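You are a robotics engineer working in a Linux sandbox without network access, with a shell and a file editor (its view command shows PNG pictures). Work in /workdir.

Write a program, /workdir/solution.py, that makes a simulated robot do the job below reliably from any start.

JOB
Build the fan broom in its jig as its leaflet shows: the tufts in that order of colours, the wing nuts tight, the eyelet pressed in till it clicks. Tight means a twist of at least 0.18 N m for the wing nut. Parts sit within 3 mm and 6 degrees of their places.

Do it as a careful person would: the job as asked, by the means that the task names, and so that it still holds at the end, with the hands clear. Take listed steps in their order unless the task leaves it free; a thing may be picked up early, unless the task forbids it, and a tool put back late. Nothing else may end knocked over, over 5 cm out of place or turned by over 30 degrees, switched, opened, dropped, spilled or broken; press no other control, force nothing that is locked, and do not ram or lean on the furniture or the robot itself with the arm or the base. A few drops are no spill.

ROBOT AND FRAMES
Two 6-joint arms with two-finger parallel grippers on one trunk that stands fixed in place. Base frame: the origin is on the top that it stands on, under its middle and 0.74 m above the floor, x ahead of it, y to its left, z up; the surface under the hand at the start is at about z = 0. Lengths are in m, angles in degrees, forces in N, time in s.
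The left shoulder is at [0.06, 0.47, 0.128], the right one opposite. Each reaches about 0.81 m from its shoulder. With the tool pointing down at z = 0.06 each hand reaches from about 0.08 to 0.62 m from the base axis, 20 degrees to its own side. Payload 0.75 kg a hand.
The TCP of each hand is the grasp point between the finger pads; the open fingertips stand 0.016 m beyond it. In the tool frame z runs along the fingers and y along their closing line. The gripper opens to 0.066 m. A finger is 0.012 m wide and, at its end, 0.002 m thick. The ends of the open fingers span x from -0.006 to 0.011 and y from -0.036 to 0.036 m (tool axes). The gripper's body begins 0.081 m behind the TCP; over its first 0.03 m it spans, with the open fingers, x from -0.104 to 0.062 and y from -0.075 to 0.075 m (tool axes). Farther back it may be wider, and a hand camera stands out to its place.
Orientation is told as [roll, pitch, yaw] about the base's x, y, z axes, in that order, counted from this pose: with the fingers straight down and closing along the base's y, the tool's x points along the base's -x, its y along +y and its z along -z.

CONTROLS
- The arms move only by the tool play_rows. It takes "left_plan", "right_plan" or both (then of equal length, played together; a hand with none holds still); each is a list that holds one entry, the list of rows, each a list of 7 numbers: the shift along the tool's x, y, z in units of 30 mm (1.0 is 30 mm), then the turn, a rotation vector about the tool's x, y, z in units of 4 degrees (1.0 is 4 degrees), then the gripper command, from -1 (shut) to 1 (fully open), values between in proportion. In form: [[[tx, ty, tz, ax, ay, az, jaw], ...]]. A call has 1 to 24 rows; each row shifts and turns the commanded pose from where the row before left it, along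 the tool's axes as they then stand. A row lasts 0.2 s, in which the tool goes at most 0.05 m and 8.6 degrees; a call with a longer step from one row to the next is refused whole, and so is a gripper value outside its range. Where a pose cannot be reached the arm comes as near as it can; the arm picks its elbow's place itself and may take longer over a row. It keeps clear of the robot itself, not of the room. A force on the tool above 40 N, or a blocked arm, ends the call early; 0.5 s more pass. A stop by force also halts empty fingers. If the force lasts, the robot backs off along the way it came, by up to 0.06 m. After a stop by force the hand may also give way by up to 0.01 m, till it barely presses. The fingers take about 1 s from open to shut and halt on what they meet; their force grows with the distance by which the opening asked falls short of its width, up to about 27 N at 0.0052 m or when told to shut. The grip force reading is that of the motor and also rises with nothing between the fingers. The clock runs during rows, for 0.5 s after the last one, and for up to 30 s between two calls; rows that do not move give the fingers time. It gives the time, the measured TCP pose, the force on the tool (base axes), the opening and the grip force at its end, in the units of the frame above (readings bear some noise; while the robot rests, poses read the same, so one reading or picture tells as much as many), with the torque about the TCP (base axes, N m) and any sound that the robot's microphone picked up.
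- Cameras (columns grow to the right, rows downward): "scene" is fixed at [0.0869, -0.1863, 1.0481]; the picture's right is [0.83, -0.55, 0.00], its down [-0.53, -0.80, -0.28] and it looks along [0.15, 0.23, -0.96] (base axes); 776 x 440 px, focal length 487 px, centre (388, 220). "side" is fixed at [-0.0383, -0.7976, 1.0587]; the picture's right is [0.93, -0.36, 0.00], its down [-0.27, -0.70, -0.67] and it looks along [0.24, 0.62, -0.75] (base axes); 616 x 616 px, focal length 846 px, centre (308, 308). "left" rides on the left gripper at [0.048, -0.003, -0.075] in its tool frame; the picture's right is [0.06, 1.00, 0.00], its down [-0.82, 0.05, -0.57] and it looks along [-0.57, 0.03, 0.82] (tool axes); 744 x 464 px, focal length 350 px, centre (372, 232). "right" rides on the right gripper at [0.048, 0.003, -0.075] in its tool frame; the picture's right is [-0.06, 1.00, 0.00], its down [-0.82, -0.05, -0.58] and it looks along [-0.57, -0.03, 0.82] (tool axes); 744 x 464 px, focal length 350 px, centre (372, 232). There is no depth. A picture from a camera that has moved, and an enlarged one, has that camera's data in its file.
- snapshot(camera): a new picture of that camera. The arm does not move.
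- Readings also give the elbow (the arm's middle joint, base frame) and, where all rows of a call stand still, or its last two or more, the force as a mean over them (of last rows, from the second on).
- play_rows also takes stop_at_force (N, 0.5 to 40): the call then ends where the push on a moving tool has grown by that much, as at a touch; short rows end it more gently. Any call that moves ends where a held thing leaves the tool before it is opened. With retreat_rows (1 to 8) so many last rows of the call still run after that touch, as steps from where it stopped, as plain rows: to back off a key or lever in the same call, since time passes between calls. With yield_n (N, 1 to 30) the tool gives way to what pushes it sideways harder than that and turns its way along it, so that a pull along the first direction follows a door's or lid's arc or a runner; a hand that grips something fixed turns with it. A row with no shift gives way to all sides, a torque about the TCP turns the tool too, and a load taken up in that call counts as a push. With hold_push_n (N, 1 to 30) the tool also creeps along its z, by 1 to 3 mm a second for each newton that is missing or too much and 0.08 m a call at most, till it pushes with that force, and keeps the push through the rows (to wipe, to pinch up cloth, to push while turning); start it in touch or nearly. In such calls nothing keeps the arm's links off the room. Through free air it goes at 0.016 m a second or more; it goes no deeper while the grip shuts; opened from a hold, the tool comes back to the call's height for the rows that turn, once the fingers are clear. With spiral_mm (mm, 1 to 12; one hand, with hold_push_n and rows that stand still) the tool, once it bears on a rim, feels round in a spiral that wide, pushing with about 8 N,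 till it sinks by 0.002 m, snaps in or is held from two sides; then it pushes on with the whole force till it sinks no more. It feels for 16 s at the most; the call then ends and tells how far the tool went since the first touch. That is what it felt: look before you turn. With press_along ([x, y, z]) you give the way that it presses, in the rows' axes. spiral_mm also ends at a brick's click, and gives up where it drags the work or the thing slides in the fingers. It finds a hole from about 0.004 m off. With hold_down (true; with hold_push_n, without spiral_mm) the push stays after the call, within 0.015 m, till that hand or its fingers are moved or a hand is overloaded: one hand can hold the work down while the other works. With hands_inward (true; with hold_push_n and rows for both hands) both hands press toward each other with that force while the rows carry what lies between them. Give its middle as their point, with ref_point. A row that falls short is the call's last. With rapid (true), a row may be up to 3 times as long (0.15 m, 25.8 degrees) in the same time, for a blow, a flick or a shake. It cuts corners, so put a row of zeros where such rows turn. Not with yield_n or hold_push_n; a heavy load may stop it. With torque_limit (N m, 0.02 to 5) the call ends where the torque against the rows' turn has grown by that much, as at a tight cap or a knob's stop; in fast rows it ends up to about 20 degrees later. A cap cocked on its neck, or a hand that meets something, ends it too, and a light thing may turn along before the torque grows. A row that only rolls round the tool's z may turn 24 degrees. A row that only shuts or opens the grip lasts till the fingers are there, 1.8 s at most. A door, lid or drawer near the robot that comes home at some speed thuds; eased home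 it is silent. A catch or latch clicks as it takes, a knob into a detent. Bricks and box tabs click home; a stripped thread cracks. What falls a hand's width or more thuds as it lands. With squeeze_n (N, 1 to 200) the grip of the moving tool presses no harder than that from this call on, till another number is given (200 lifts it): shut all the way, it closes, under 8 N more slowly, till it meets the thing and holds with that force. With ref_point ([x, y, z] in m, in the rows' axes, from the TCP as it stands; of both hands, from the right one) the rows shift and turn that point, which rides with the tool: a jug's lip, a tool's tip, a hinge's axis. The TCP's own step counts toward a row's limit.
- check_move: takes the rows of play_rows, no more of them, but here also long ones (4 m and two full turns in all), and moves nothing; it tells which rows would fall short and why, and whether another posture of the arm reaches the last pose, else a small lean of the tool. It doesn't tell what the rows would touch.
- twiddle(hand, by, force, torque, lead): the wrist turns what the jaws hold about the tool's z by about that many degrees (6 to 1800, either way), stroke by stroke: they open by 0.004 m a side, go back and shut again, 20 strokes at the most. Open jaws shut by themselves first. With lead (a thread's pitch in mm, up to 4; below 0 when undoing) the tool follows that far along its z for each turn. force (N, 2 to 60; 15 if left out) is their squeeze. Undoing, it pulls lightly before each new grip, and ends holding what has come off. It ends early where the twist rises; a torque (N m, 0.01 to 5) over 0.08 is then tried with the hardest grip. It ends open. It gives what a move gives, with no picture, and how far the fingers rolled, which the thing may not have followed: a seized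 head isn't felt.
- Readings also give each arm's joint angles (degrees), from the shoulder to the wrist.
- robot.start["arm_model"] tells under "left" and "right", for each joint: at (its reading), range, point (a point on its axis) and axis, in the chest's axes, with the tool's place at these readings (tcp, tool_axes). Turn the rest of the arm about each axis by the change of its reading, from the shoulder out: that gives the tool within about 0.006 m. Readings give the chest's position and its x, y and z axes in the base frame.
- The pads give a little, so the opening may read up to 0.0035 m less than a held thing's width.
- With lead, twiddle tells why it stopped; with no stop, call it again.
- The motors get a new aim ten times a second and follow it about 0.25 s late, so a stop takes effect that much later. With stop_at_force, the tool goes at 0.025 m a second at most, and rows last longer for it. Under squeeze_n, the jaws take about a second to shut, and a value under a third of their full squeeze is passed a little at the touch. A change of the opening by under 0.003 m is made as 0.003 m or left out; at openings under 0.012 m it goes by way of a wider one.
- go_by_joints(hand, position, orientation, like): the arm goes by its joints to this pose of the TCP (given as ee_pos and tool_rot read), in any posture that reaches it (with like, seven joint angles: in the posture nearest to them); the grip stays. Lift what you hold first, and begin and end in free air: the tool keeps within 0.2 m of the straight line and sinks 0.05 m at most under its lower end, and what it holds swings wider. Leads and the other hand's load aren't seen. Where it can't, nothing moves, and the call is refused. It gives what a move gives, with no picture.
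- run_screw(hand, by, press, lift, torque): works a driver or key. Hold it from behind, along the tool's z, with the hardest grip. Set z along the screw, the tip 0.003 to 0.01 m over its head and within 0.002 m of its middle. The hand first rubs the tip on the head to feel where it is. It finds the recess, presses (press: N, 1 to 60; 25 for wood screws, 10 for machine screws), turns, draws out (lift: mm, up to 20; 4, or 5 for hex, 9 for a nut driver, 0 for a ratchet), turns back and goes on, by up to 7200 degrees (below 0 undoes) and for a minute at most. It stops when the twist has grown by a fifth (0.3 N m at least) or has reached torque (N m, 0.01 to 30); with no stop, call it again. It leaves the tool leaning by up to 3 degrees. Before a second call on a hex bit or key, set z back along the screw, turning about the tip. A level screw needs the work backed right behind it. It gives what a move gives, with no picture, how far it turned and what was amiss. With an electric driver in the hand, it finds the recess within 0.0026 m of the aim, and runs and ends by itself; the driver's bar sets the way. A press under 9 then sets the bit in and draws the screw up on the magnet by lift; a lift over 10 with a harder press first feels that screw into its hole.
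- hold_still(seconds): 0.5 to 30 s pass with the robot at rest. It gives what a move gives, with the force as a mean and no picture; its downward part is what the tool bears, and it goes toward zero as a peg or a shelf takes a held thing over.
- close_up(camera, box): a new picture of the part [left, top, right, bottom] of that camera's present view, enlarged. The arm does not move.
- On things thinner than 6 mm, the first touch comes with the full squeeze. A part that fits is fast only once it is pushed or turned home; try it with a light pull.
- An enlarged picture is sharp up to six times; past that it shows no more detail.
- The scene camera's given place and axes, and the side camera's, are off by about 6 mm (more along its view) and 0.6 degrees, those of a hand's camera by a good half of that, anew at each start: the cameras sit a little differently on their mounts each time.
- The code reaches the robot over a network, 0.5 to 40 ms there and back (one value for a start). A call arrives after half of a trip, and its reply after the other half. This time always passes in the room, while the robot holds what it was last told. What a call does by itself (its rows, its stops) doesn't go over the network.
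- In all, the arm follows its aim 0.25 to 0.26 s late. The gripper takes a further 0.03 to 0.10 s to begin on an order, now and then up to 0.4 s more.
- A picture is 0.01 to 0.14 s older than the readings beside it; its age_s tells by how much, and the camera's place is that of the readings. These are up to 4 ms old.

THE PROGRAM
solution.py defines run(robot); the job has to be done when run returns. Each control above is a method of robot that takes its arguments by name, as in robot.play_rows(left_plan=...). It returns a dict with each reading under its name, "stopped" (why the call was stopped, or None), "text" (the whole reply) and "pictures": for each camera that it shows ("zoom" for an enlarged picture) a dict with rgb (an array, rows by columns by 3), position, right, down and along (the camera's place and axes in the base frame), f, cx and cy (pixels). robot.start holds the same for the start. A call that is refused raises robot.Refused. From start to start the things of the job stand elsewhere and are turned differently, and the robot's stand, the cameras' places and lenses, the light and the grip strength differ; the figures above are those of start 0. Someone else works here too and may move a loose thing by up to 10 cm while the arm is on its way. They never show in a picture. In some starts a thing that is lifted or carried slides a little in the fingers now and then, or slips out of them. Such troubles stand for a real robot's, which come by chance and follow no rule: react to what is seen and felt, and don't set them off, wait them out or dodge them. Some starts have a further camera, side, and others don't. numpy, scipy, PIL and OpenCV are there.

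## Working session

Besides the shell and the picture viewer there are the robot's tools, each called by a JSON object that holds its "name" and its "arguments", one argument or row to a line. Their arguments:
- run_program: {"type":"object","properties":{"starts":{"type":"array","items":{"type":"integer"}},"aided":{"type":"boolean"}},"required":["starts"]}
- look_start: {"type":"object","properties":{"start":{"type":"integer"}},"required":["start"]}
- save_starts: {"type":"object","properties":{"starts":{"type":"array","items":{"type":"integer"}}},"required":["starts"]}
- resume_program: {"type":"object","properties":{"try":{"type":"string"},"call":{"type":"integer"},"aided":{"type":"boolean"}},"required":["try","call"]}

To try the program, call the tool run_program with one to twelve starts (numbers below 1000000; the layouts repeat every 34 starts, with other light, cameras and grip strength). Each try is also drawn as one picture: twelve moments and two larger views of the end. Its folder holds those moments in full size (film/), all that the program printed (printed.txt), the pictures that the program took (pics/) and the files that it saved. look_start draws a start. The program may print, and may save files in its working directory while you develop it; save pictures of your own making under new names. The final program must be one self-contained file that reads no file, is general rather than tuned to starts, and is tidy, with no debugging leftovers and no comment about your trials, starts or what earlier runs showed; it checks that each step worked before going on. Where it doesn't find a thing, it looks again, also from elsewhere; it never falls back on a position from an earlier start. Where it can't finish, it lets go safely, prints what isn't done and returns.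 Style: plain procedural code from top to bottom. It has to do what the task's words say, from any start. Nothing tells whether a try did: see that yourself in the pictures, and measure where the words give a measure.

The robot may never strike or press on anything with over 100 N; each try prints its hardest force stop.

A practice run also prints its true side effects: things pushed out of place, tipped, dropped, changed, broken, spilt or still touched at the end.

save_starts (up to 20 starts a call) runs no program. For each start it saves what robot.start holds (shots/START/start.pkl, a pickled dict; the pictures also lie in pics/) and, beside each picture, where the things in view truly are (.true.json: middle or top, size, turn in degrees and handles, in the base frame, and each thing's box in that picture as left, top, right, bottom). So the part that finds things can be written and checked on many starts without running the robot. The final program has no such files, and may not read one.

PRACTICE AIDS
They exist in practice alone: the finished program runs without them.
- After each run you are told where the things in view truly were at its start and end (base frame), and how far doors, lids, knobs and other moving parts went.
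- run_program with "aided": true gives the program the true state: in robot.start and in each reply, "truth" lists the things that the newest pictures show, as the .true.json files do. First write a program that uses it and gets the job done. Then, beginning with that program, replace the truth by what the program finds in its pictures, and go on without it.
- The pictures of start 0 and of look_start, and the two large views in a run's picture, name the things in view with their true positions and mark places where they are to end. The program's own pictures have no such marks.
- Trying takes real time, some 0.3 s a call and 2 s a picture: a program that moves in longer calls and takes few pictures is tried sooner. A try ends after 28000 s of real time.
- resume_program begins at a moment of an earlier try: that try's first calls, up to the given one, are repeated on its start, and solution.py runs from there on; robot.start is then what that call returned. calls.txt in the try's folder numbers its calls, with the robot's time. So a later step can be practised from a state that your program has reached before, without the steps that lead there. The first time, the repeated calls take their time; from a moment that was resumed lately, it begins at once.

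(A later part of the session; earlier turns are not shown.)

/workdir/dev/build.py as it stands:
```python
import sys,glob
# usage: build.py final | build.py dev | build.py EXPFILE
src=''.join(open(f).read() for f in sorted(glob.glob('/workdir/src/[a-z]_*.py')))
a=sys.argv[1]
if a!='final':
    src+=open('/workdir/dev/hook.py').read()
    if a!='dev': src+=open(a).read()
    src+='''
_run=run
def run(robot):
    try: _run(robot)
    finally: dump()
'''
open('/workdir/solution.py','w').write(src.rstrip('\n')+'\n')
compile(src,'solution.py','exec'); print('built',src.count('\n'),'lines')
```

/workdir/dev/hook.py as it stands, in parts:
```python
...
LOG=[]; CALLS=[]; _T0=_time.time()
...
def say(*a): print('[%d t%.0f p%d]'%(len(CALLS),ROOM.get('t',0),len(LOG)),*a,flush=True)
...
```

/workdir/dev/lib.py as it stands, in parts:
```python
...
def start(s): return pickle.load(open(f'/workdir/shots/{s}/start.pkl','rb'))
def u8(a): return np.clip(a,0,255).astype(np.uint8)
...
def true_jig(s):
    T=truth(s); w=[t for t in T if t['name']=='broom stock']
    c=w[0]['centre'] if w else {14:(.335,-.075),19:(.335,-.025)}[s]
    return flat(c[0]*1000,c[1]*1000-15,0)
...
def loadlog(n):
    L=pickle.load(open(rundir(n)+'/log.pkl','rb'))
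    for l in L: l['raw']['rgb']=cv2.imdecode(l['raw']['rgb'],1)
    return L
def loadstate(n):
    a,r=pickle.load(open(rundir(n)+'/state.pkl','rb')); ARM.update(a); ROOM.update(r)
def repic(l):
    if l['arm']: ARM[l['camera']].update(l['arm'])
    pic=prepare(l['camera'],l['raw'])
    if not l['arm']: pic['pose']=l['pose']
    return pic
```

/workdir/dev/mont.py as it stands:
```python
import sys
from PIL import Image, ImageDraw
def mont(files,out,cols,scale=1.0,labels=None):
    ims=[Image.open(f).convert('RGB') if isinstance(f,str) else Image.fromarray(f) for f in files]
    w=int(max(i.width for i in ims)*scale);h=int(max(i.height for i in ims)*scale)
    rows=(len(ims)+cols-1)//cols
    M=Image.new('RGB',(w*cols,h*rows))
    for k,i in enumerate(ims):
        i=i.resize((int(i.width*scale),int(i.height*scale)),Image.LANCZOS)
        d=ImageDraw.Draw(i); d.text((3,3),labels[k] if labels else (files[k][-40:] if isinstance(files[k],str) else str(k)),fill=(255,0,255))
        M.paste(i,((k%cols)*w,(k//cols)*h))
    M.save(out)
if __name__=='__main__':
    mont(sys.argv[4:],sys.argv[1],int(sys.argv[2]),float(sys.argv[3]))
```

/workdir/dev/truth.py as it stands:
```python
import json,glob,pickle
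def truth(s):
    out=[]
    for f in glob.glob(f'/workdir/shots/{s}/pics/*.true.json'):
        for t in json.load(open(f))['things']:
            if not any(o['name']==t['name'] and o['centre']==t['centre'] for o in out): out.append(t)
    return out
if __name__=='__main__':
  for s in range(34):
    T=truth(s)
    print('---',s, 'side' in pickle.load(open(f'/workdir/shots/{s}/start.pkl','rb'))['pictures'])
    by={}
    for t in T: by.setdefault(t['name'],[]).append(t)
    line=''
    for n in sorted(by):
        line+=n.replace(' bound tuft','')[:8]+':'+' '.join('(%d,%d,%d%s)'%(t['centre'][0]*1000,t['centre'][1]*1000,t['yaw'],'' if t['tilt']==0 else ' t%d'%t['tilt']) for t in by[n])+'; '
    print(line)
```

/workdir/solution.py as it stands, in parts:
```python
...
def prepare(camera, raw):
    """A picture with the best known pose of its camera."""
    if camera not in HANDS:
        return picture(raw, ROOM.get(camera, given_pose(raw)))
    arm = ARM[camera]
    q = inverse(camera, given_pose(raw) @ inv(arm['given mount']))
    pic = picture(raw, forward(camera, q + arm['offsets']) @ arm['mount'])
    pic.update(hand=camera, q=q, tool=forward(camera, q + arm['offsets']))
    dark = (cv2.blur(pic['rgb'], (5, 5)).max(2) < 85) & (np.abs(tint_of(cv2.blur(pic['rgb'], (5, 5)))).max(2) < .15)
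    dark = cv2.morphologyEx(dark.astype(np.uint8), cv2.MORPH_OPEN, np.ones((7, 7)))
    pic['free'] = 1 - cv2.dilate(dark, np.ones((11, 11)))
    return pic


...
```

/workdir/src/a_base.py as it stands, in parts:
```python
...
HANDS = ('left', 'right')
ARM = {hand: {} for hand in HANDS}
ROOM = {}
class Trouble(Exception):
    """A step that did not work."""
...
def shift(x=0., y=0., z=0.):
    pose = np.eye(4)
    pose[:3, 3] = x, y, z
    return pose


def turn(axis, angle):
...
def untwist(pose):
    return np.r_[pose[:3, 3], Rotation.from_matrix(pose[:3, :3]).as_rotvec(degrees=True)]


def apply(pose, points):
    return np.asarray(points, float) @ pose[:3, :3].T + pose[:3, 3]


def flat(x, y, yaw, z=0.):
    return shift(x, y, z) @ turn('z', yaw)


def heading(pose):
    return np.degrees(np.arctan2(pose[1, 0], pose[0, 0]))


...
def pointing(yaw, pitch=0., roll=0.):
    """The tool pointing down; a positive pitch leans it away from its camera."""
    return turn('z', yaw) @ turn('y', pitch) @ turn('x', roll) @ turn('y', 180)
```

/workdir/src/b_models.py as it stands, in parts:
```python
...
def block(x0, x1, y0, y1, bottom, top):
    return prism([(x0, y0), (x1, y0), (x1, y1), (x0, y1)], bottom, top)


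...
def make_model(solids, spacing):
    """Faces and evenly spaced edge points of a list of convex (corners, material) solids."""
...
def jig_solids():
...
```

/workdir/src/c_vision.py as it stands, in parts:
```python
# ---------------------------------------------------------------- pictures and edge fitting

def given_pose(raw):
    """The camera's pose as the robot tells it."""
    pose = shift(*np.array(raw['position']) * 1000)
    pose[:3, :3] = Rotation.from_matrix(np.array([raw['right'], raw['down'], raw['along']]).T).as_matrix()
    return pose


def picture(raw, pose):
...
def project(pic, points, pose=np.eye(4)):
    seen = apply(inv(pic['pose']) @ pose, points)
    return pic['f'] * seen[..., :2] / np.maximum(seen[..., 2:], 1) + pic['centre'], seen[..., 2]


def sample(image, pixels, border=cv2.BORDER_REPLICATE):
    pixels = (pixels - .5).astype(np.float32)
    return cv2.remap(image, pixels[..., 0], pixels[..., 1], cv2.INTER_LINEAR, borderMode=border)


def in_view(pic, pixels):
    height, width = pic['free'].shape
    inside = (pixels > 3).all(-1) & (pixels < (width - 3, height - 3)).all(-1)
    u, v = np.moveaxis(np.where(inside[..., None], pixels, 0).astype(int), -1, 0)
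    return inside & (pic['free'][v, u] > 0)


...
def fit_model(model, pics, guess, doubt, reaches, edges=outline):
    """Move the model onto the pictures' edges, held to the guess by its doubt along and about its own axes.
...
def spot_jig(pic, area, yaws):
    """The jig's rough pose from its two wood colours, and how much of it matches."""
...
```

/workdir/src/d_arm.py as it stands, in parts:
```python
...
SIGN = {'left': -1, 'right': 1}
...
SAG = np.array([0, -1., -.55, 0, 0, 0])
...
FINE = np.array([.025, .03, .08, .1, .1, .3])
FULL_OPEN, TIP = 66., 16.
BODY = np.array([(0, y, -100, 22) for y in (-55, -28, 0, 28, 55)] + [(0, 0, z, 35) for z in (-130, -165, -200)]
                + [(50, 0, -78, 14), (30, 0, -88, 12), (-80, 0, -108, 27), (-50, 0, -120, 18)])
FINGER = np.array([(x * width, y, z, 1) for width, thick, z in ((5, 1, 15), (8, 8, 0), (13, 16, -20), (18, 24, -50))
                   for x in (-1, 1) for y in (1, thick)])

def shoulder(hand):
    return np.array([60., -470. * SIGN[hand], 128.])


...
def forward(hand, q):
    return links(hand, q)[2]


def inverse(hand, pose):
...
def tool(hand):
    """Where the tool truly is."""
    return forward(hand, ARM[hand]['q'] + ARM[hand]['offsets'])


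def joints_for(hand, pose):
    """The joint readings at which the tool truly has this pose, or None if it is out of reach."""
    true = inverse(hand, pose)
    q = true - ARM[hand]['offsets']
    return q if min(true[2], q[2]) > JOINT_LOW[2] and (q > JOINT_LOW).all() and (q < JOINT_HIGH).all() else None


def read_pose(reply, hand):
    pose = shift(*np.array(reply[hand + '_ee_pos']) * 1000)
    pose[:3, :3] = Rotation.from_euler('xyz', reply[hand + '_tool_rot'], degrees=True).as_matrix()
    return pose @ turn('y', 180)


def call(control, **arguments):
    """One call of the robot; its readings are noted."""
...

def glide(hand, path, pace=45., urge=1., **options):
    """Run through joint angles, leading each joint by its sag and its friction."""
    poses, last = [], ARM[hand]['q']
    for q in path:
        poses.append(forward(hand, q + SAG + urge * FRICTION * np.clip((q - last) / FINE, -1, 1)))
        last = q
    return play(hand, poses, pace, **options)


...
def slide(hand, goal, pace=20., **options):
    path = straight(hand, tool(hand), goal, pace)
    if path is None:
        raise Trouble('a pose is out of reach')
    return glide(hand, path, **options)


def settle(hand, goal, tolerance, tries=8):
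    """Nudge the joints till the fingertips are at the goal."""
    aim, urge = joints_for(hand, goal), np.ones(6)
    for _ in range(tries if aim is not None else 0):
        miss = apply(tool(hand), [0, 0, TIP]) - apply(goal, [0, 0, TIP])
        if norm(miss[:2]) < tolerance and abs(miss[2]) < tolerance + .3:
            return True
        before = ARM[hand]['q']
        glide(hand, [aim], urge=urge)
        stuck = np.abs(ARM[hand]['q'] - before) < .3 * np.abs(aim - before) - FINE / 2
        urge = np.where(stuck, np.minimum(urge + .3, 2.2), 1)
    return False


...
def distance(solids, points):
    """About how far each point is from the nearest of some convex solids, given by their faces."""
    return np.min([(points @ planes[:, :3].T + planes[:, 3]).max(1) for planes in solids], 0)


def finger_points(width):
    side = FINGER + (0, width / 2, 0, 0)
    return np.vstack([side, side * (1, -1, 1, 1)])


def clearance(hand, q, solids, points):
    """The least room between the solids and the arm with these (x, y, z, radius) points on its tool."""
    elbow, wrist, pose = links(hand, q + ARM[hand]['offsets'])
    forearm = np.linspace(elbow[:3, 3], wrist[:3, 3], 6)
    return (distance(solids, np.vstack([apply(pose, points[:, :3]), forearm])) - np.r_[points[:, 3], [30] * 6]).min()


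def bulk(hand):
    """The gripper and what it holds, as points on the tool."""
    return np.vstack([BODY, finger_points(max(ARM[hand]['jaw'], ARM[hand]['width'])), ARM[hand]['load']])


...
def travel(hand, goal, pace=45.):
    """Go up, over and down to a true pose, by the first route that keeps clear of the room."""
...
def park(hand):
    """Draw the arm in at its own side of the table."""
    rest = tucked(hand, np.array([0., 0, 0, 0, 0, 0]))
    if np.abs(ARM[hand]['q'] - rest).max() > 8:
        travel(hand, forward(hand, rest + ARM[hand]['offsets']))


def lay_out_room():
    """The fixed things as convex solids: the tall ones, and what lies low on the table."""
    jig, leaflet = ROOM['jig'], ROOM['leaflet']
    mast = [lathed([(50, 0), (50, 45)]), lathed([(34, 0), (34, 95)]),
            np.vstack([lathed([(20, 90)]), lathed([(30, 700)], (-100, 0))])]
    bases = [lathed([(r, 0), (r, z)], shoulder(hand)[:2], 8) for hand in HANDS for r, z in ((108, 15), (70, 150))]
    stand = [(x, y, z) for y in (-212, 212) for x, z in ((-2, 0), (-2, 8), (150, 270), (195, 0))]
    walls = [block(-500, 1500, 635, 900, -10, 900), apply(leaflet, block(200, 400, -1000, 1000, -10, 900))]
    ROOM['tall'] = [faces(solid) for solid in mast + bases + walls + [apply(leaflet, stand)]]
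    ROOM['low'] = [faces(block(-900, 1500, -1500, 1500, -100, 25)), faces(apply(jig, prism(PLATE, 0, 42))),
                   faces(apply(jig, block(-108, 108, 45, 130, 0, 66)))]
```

View /workdir/viz/a.png

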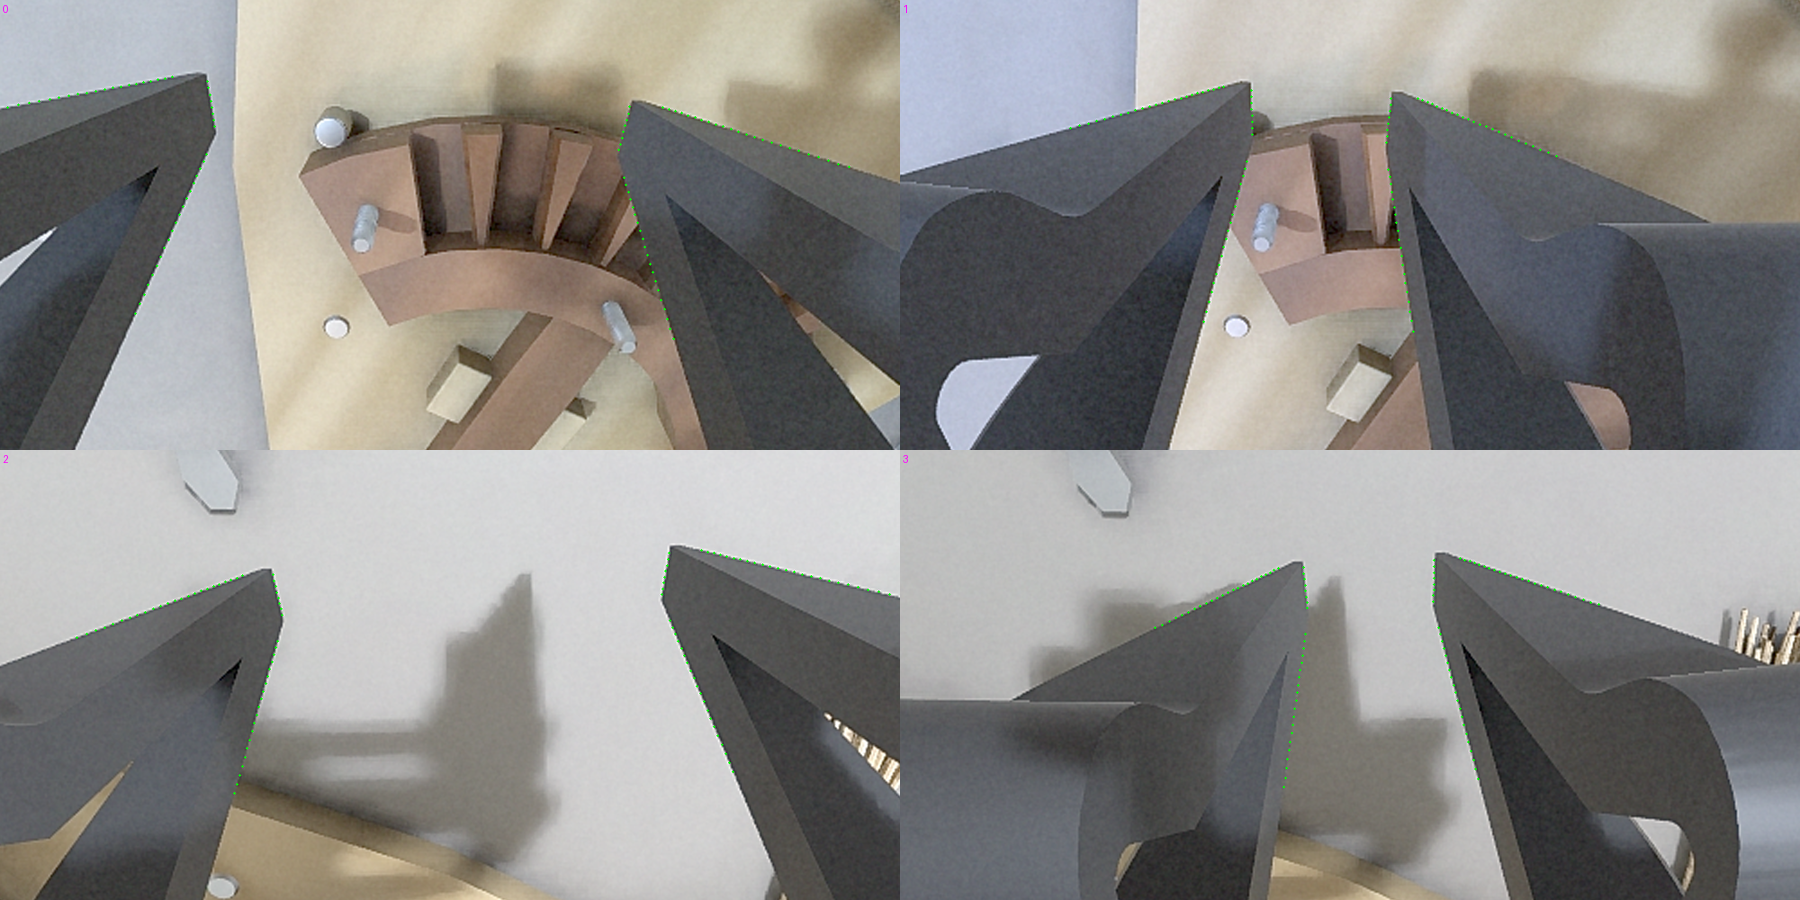

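```bash
cd /workdir
python3 - <<'E'
s=open('/workdir/src/d_arm.py').read()
s=s.replace("""FULL_OPEN, TIP = 66., 16.""","""FULL_OPEN = 66.
TIP = np.array([3.7, 0, 15.2])""")
s=s.replace("""FINGER = np.array([(x * width, y, z, 1) for width, thick, z in ((5, 1, 15), (8, 8, 0), (13, 16, -20), (18, 24, -50))
                   for x in (-1, 1) for y in (1, thick)])""",
"""FINGER_TIP = block(-1.26, 8.75, -.1, 1.58, 15.22, 15.22)[:4]
FINGER_NECK = block(-14, 15.7, 3.46, 17.34, -20, -20)[:4]
FINGER_ROOT = block(-23, 23, 5, 30, -62, -27)
FINGER = np.vstack([FINGER_TIP + (FINGER_NECK - FINGER_TIP) * share for share in (0, .2, .5, 1)] + [FINGER_ROOT])""")
s=s.replace("""    side = FINGER + (0, width / 2, 0, 0)
""","""    side = np.c_[FINGER + (0, width / 2, 0), np.zeros(len(FINGER))]
""")
s=s.replace("miss = apply(tool(hand), [0, 0, TIP]) - apply(goal, [0, 0, TIP])","miss = apply(tool(hand), TIP) - apply(goal, TIP)")
s=s.replace('''def glide(hand''','''def resync(hand):
    """Tell the arm its commanded pose outright, so that rows count from a known one."""
    pose = forward(hand, ARM[hand]['q'] + SAG)
    angles = Rotation.from_matrix((pose @ turn('y', 180))[:3, :3]).as_euler('xyz', degrees=True)
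    call('go_by_joints', hand=hand, position=(pose[:3, 3] / 1000).tolist(), orientation=angles.tolist())
    ARM[hand]['sent'] = pose


def glide(hand''')
s=s.replace("""    jig, leaflet = ROOM['jig'], ROOM['leaflet']
""","""    jig, leaflet = ROOM['jig'], ROOM['jig'] @ ROOM['leaflet']
""")
open('/workdir/src/d_arm.py','w').write(s)
E
cat > src/e_calib.py <<'E'
# ---------------------------------------------------------------- cameras and calibration

JIG_MIDDLE = shift(0, 83, 33)
SHEET = shift(z=5) @ turn('y', 30)
SHEET_CORNERS = np.array([(0, -210, 0), (0, 210, 0), (0, 210, 297), (0, -210, 297)], float)


def hide(pic, pose, corners, margin=0):
    """Leave out the part of the picture that this convex body covers."""
    pixels, depth = project(pic, corners, pose)
    if depth.min() > 3:
        hull = cv2.convexHull(np.clip(pixels, -3e4, 3e4).astype(np.int32))
        cv2.fillConvexPoly(pic['free'], hull, 0)
        cv2.polylines(pic['free'], [hull], True, 0, 2 * margin + 1)


def hide_fingers(pic, pose, width):
    for side in (1, -1):
        for corners in (np.vstack([FINGER_TIP, FINGER_NECK, FINGER_ROOT[4:] * (.7, .7, 1)]), FINGER_ROOT,
                        block(-25, 22, 5, 75, -80, -55)):
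            hide(pic, pose, (corners + (0, width / 2, 0)) * (1, side, 1), 4)


def prepare(camera, raw):
    """A picture with the best known pose of its camera."""
    if camera not in HANDS:
        return picture(raw, ROOM.get(camera, np.eye(4)) @ given_pose(raw))
    arm = ARM[camera]
    q = inverse(camera, given_pose(raw) @ inv(arm['given mount']))
    pose = forward(camera, q + arm['offsets'])
    pic = picture(raw, pose @ arm['mount'])
    pic.update(hand=camera, q=q, tool=pose)
    hide_fingers(pic, pose, arm['width'])
    return pic


def take(camera, box=None):
    reply = call('snapshot', camera=camera) if box is None else call('close_up', camera=camera, box=box)
    return prepare(camera, next(iter(reply['pictures'].values())))


def line_edges(model, pic, pose):
    """Like outline, for a model that is only a list of lines, with the same step of colour across each."""
    pixels = project(pic, model['points'], pose)[0]
    along = project(pic, model['points'] + .1 * model['tangents'], pose)[0] - pixels
    keep = in_view(pic, pixels)
    normals = along[:, ::-1] * (1, -1) / (norm(along, axis=1)[:, None] + 1e-9)
    return model['points'][keep], normals[keep], np.tile(model['step'], (keep.sum(), 1))


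def line_model(lines, count, step):
    shares = np.linspace(.1, .9, count)[:, None]
    return dict(points=np.vstack([a + (b - a) * shares for a, b in lines]), step=step,
                tangents=np.vstack([np.tile((b - a) / norm(b - a), (count, 1)) for a, b in lines]))


def find_mount(hand):
    """Where the camera sits, from the outline of the open fingers."""
    lines = []
    for side in (1, -1):
        tip, neck = ((corners + (0, ARM[hand]['width'] / 2, 0)) * (1, side, 1) for corners in (FINGER_TIP, FINGER_NECK))
        lines += [line[::side] for line in ((neck[2], tip[2]), (tip[1], tip[0]), (tip[0], neck[0]))]
    pic = take(hand)
    pic['free'][:] = 1
    pose, share = fit_model(line_model(lines, 16, (0, 0, -.6)), [pic], pic['tool'], (4, 4, 5, .4, .4, .4),
                            (40, 25, 12, 6, 3), line_edges)[:2]
    if share > .75:
        ARM[hand]['mount'] = inv(pose) @ pic['pose']
    return share > .75


def calibrate():
    """Fit the joints' offsets and the jig's place to all views of the jig."""
    def misfit(x):
        ROOM['jig'], ARM['left']['offsets'], ARM['right']['offsets'] = flat(*x[:3]), x[3:9], x[9:]
        rows = [(x - ROOM['first fit']) / (15, 15, 2, *[2, .7, .7, 2, 2, 2] * 2)]
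        for hand, q, seen, spread in ROOM['views']:
            camera = forward(hand, q + ARM[hand]['offsets']) @ ARM[hand]['mount']
            rows.append(untwist(inv(ROOM['jig'] @ JIG_MIDDLE) @ camera @ seen @ JIG_MIDDLE) / spread)
        return np.concatenate(rows)

    ROOM['fit'] = least_squares(misfit, ROOM['fit'], loss='soft_l1', f_scale=2., max_nfev=12).x
    misfit(ROOM['fit'])
    lay_out_room()


def bearing(hand, point):
    return np.degrees(np.arctan2(point[1] - shoulder(hand)[1], point[0] - shoulder(hand)[0]))


def is_free(hand, pose, room=15):
    q = joints_for(hand, pose)
    return q is not None and clearance(hand, q, ROOM['tall'] + ROOM['low'], bulk(hand)) > room


def view_pose(hand, point, range_, yaws, pitches, row=150):
    """The first free pose of the tool from which its camera has the point in that row and at that range."""
    ray = np.array([0, (row - 232) / 350, 1])
    ahead = apply(ARM[hand]['mount'], ray / norm(ray) * range_)
    poses = (shift(*point) @ pointing(yaw, pitch) @ shift(*-ahead) for pitch in pitches for yaw in yaws)
    return next((pose for pose in poses if is_free(hand, pose)), None)


def find_jig(pic):
    """The jig's pose in a picture of the whole table, or None."""
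    guess, score = spot_jig(pic, (0, 800, -500, 500), range(-180, 180, 6))
    pic['free'] &= cv2.erode((pic['rgb'].max(2) > 60).astype(np.uint8), np.ones((3, 3)))
    reaches = (25, 18, 12, 7, 4, 3) if 'hand' in pic else (8, 5, 3, 2)
    doubt = (15, 15, 15, 4, 4, 5) if 'hand' in pic else (15, 15, 10, 1, 1, 5)
    pose, share, count, _ = fit_model(ROOM['model'], [pic], guess, doubt, reaches)
    return pose if score > .15 and share > .5 and count > 100 else None


def find_leaflet(pics):
    """Where the leaflet stands beside the jig: its white sheet is brighter than all around it."""
    rim = line_model(list(zip(SHEET_CORNERS, np.roll(SHEET_CORNERS, -1, 0))), 20, (0, 0, .25))
    inward = np.cross((1, 0, 0), rim['tangents']) * 5
    poses = np.array([flat(x, y, yaw) for x in range(150, 240, 4) for y in range(-80, 280, 6) for yaw in range(-8, 9, 2)])
    score = np.zeros(len(poses))
    for pic in pics:
        light, sides = np.log(cv2.blur(pic['rgb'].min(2), (3, 3)) + 12), []
        for points in (rim['points'] + inward, rim['points'] - inward):
            moved = np.einsum('nij,kj->nki', poses, np.c_[apply(SHEET, points), np.ones(len(points))])[..., :3]
            pixels, depth = project(pic, moved, ROOM['jig'])
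            sides.append(np.where(in_view(pic, pixels) & (depth > 20), sample(light, np.clip(pixels, -9, 9999)), np.nan))
        score += np.nansum(np.clip(sides[0] - sides[1], -.1, .25) * (sides[0] > np.median(light) - .3), 1)
    return poses[score.argmax()] if score.max() > 4 else None


def look_at_jig(hand, range_, turned, pitches):
    middle = apply(ROOM['jig'], [0, 70, 30])
    pose = view_pose(hand, middle, range_, bearing(hand, middle) + turned * np.array([1, .8, 1.3, .5, 1.6]), pitches)
    if pose is None:
        return None
    travel(hand, pose)
    pic = take(hand)
    if any(view[0] == hand for view in ROOM['views']):
        seen, share, _, spread = fit_model(ROOM['model'], [pic], ROOM['jig'], (15, 15, 15, 4, 4, 4), (25, 14, 7, 4, 3))
    else:
        seen, share, spread = find_jig(dict(pic, free=pic['free'].copy())), 1., np.zeros(6)
    if seen is not None and share > .6:
        ROOM['views'].append((hand, pic['q'], inv(pic['pose']) @ seen, np.hypot(3 * spread, [.5] * 3 + [.12] * 3)))
        calibrate()
    return pic


def set_up(robot):
    """Find the jig and the leaflet, and learn how far the arms and their cameras are off."""
    ROOM.update(robot=robot, views=[], model=make_model(jig_solids(), 3), jig=flat(360, -90, 0), leaflet=shift(150, 95))
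    lay_out_room()
    for hand in HANDS:
        pose = read_pose(robot.start, hand)
        mount = inv(pose) @ given_pose(robot.start['pictures'][hand])
        ARM[hand].update({'q': inverse(hand, pose), 'sent': pose, 'offsets': np.zeros(6), 'mount': mount,
                          'given mount': mount, 'jaw': FULL_OPEN, 'width': FULL_OPEN, 'load': np.zeros((0, 4))})
    for hand in HANDS:
        resync(hand)
        park(hand)
        for angle in (0, 40, -40, 80):
            if angle:
                slide(hand, tool(hand) @ turn('z', angle))
            if find_mount(hand):
                break
        else:
            raise Trouble(f'the {hand} fingers were not recognised')
    ROOM['fixed'] = [camera for camera in robot.start['pictures'] if camera not in HANDS]
    pics = {camera: take(camera) for camera in ROOM['fixed']}
    seen = {camera: find_jig(pic) for camera, pic in pics.items()}
    seen = {camera: pose for camera, pose in seen.items() if pose is not None}
    for pose in list(seen.values())[:1]:
        ROOM['jig'] = flat(*pose[:2, 3], heading(pose))
    ROOM['fit'] = ROOM['first fit'] = np.r_[ROOM['jig'][:2, 3], heading(ROOM['jig']), np.zeros(12)]
    pics = [dict(pics[camera], pose=ROOM['jig'] @ inv(pose) @ pics[camera]['pose']) for camera, pose in seen.items()]
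    leaflet = find_leaflet(pics)
    ROOM['leaflet'] = ROOM['leaflet'] if leaflet is None else leaflet
    lay_out_room()
    for hand in HANDS:
        for view in ((300, 0, (5, -5, -15)), (200, 80, (0, 15, 30)), (200, -80, (0, 15, 30)), (190, 0, (15, 0, -10))):
            look_at_jig(hand, *view)
        if sum(view[0] == hand for view in ROOM['views']) < 2:
            raise Trouble(f'the {hand} camera did not find the jig')
        park(hand)
    for camera, pose in seen.items():
        ROOM[camera] = ROOM['jig'] @ inv(pose)


E
cat > src/f_search.py <<'E'
# ---------------------------------------------------------------- looking for the parts

def table_cells():
    """Points of the table top where a part can lie."""
    x, y = np.meshgrid(np.arange(-50, 760, 20.), np.arange(-570, 620, 20.))
    cells = np.c_[x.ravel(), y.ravel(), np.full(x.size, 7.)]
    reached = np.min([norm(cells[:, :2] - shoulder(hand)[:2], axis=1) for hand in HANDS], 0) < 700
    return cells[reached & (distance(ROOM['tall'] + ROOM['low'][1:], cells) > 5)]


def covered(hand, pose, cells):
    """Which cells the camera has well in view from this pose of the tool."""
    pic = dict(pose=pose @ ARM[hand]['mount'], f=350., centre=np.array([372., 232.]), free=ARM[hand]['window'])
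    pixels, depth = project(pic, cells)
    camera = pic['pose'][:3, 3]
    good = in_view(pic, pixels) & (depth > 20) & (norm(cells[:, :2] - camera[:2], axis=1) < .85 * camera[2])
    for share in (.1, .25, .5):
        good[good] = distance(ROOM['tall'], cells[good] + (camera - cells[good]) * share) > 0
    return good


def sweep(cells, height):
    """Pictures from above, one by one, till these cells have all been in view."""
    views = []
    for hand in HANDS:
        blank = dict(pose=ARM[hand]['mount'], f=350., centre=np.array([372., 232.]), free=np.ones((464, 744), np.uint8))
        hide_fingers(blank, np.eye(4), FULL_OPEN)
        ARM[hand]['window'] = cv2.erode(blank['free'], np.ones((29, 29)), borderValue=0)
        for angle, radius, turned, pitch in itertools.product(range(-20, 125, 18), (240, 340, 440, 520), (0, 90, -90), (0, 22)):
            angle *= SIGN[hand]
            pose = flat(*shoulder(hand)[:2], angle, height) @ shift(radius) @ pointing(turned, pitch)
            if not len(ARM[hand]['load']) and is_free(hand, pose, 25):
                views.append((hand, pose, covered(hand, pose, cells)))
    left, chosen = np.ones(len(cells), bool), []
    while views:
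        hand, pose, seen = max(views, key=lambda view: (view[2] & left).sum())
        if (seen & left).sum() < 4:
            break
        left &= ~seen
        chosen.append((hand, pose))
    for hand in HANDS:
        poses = [pose for who, pose in chosen if who == hand]
        while poses:
            poses.sort(key=lambda pose: -norm(joints_for(hand, pose) - ARM[hand]['q']))
            take_turn(hand)
            travel(hand, poses.pop())
            yield take(hand)


E
cat >> src/d_arm.py <<'E'
def take_turn(hand):
    """Only one arm is out over the table at a time."""
    park(HANDS[hand == 'left'])


E
cat > exp/data.py <<'E'
def zoom_at(hand,point,size):
    pic=dict(pose=tool(hand)@ARM[hand]['mount'],f=350.,centre=np.array([372.,232.])); (u,v),d=project(pic,point)
    h=size*350/d/2; w=h*744/464
    return take(hand,[int(max(0,u-w)),int(max(0,v-h)),int(min(744,u+w)),int(min(464,v+h))])
def run(robot):
    ROOM['tag']='setup'
    set_up(robot); say(ROOM['fit'],untwist(ROOM['leaflet']),len(ROOM['views']))
    for h in HANDS: say(h,untwist(ARM[h]['mount']@inv(ARM[h]['given mount'])))
    for hand,q,seen,sp in ROOM['views']: say(hand,untwist(inv(ROOM['jig']@JIG_MIDDLE)@forward(hand,q+ARM[hand]['offsets'])@ARM[hand]['mount']@seen@JIG_MIDDLE))
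    T={}
    for l in LOG:
        for t in l['truth'] or []: T[tuple(t['centre'])]=t
    ROOM['tag']='sweep'
    for pic in sweep(table_cells(),290): pass
    for l in LOG:
        for t in l['truth'] or []: T[tuple(t['centre'])]=t
    done={}
    for t in sorted(T.values(),key=lambda t:-t['centre'][1]):
        n=t['name'].split()[-1]; P=np.array(t['centre'])*1000
        if n in('stock','flange') or P[1]<-560 or done.get(n,0)>=(3 if n in('nut',) else 2): continue
        done[n]=done.get(n,0)+1
        h='left' if P[1]>0 else 'right'; take_turn(h); b=bearing(h,P)
        for k in range(2):
            pose=view_pose(h,P,220 if n in('bar','tuft') else 160,[b+k*80,b-k*80,b+40,b-40,b+120,b-120],(10,0,20,-10,-20))
            if pose is None: say('no pose',n,P); continue
            travel(h,pose); say(n,'move err',untwist(inv(pose)@tool(h))); ROOM['tag']=n
            take(h) if n in('bar','tuft') else zoom_at(h,P,70)
            LOG[-1]['note']['thing']=t
E
python3 dev/build.py exp/data.py
cat > /tmp/t.py <<'E'
exec(open('/workdir/dev/lib.py').read())
C=pickle.load(open('dev/cams.pkl','rb'))
for s in range(34):
    ROOM['jig']=true_jig(s); r=[]
    for c in ('scene','side'):
        p=picture(start(s)['pictures'][c],C[s,c]); p['free']=cv2.erode((p['rgb'].max(2)>60).astype(np.uint8),np.ones((3,3))); r.append(p)
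    t=time.time(); o=[find_leaflet(x) for x in (r[:1],r[1:],r)]
    print(s,[None if x is None else untwist(x)[[0,1,5]].round().tolist() for x in o],round(time.time()-t,1))
ims=[]
for s in (3,7):
    loadstate((11,s)); L=loadlog((11,s))
    for l in L:
        if l['tag']=='finger' and l['arm']['jaw'] in (66,22):
            p=repic(l); p['free'][:]=1
            lines=[]
            for side in (1,-1):
                tip, neck = ((corners + (0, l['arm']['width'] / 2, 0)) * (1, side, 1) for corners in (FINGER_TIP, FINGER_NECK))
                lines += [line[::side] for line in ((neck[2], tip[2]), (tip[1], tip[0]), (tip[0], neck[0]))]
            pose,share=fit_model(line_model(lines, 16, (0, 0, -.6)), [p], p['pose']@inv(l['arm']['given mount']), (4, 4, 5, .4, .4, .4),(40, 25, 12, 6, 3), line_edges)[:2]
            print(share,untwist(inv(l['arm']['given mount'])@inv(pose)@p['pose']))
            hide_fingers(p,pose,l['arm']['width']); im=u8(p['rgb']); im[...,0]=np.where(p['free'],im[...,0],im[...,0]//2+90); ims.append(im)
mont(ims,'viz/a.png',4,.6)
E
python3 /tmp/t.py
```

```text
built 884 lines
0 [[186.0, 64.0, 0.0], [182.0, 70.0, -2.0], [182.0, 70.0, -2.0]] 1.6
1 [[166.0, 112.0, -2.0], [174.0, 112.0, 0.0], [166.0, 112.0, -2.0]] 1.7
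2 [[190.0, 94.0, 2.0], [186.0, 94.0, 0.0], [190.0, 94.0, 0.0]] 1.6
3 [[178.0, 16.0, 2.0], [178.0, 22.0, 2.0], [174.0, 16.0, 2.0]] 1.6
4 [[194.0, 64.0, 0.0], [198.0, 70.0, 0.0], [194.0, 64.0, 0.0]] 1.6
5 [[178.0, 82.0, 2.0], [178.0, 82.0, 0.0], [178.0, 82.0, 2.0]] 1.5
6 [[178.0, 64.0, 2.0], [182.0, 70.0, 2.0], [178.0, 64.0, 2.0]] 1.6
7 [[178.0, 52.0, 0.0], [178.0, 58.0, -2.0], [178.0, 58.0, -2.0]] 1.5
8 [[190.0, 82.0, 0.0], [194.0, 82.0, 0.0], [194.0, 82.0, 0.0]] 1.5
9 [[186.0, 154.0, -2.0], [186.0, 154.0, -2.0], [186.0, 154.0, -2.0]] 1.5
10 [[178.0, 76.0, -2.0], [182.0, 76.0, -2.0], [178.0, 76.0, -2.0]] 1.5
11 [[174.0, 160.0, -2.0], [174.0, 160.0, -2.0], [174.0, 160.0, -2.0]] 1.5
12 [[174.0, 28.0, 2.0], [182.0, 28.0, 2.0], [178.0, 28.0, 2.0]] 1.5
13 [[190.0, 100.0, 0.0], [190.0, 94.0, 0.0], [190.0, 100.0, 0.0]] 1.6
14 [[182.0, 100.0, -4.0], [186.0, 100.0, -4.0], [182.0, 100.0, -4.0]] 1.6
15 [[194.0, 94.0, -2.0], [202.0, 94.0, 0.0], [198.0, 94.0, 0.0]] 1.6
16 [[186.0, 100.0, -4.0], [194.0, 112.0, -2.0], [190.0, 94.0, -2.0]] 1.5
17 [[178.0, 100.0, -2.0], [178.0, 106.0, -2.0], [178.0, 100.0, -2.0]] 1.5
18 [[198.0, 70.0, 0.0], [198.0, 70.0, 0.0], [198.0, 70.0, 0.0]] 1.5
19 [[198.0, 40.0, 0.0], [198.0, 40.0, 0.0], [198.0, 40.0, 0.0]] 1.6
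20 [[202.0, 28.0, 0.0], [202.0, 28.0, 0.0], [202.0, 28.0, 0.0]] 1.5
21 [[198.0, 76.0, 0.0], [202.0, 82.0, 0.0], [198.0, 76.0, 0.0]] 1.5
22 [[170.0, 94.0, 0.0], [174.0, 94.0, 0.0], [170.0, 94.0, 0.0]] 1.6
23 [[178.0, 88.0, 0.0], [182.0, 88.0, 0.0], [182.0, 88.0, 0.0]] 1.5
24 [[198.0, 106.0, 2.0], [190.0, 94.0, 0.0], [190.0, 100.0, 0.0]] 1.5
25 [[174.0, 40.0, 0.0], [170.0, 40.0, -2.0], [170.0, 40.0, -2.0]] 1.5
26 [[182.0, 118.0, -2.0], [186.0, 118.0, 0.0], [182.0, 118.0, 0.0]] 1.5
27 [[190.0, 94.0, 0.0], [190.0, 100.0, 0.0], [190.0, 94.0, 0.0]] 1.5
28 [[182.0, 70.0, -2.0], [178.0, 70.0, -2.0], [178.0, 70.0, -2.0]] 1.6
29 [[178.0, 94.0, 2.0], [182.0, 94.0, 4.0], [178.0, 94.0, 2.0]] 1.5
30 [[162.0, 124.0, -2.0], [174.0, 136.0, 0.0], [170.0, 118.0, 0.0]] 1.4
31 [[186.0, 52.0, 2.0], [190.0, 58.0, 0.0], [190.0, 58.0, 0.0]] 1.5
32 [[194.0, 94.0, 2.0], [194.0, 100.0, 0.0], [194.0, 94.0, 2.0]] 1.5
33 [[194.0, 142.0, 0.0], [198.0, 154.0, 0.0], [194.0, 142.0, 0.0]] 1.5
0.84375 [ 2.62  3.81 -1.24 -0.11  0.3  -0.16]
0.8333333333333334 [ 2.79  3.96 -1.57 -0.06  0.22 -0.13]
0.9791666666666666 [ 0.84 -3.38 -8.94 -0.2  -0.21  0.12]
0.9895833333333334 [ 0.64 -3.21 -9.38 -0.13 -0.1   0.1 ]
0.9270833333333334 [ 3.39 -0.97  2.23 -0.31  0.09 -0.33]
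0.8958333333333334 [ 3.5  -0.8   1.9  -0.23  0.05 -0.34]
0.96875 [-3.9   1.46 -7.49 -0.32 -0.08 -0.14]
0.8333333333333334 [-3.96  1.66 -7.93 -0.24 -0.08 -0.08]
```

View /workdir/viz/a.png

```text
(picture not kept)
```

```bash
cd /workdir; sed -i 's/^FINGER_ROOT = block(-23, 23, 5, 30, -62, -27)/FINGER_ROOT = block(-23, 20, 5, 33, -62, -27)/' src/d_arm.py; ls src; python3 dev/build.py exp/data.py
```

```text
a_base.py
b_models.py
c_vision.py
d_arm.py
e_calib.py
f_search.py
built 884 lines
```

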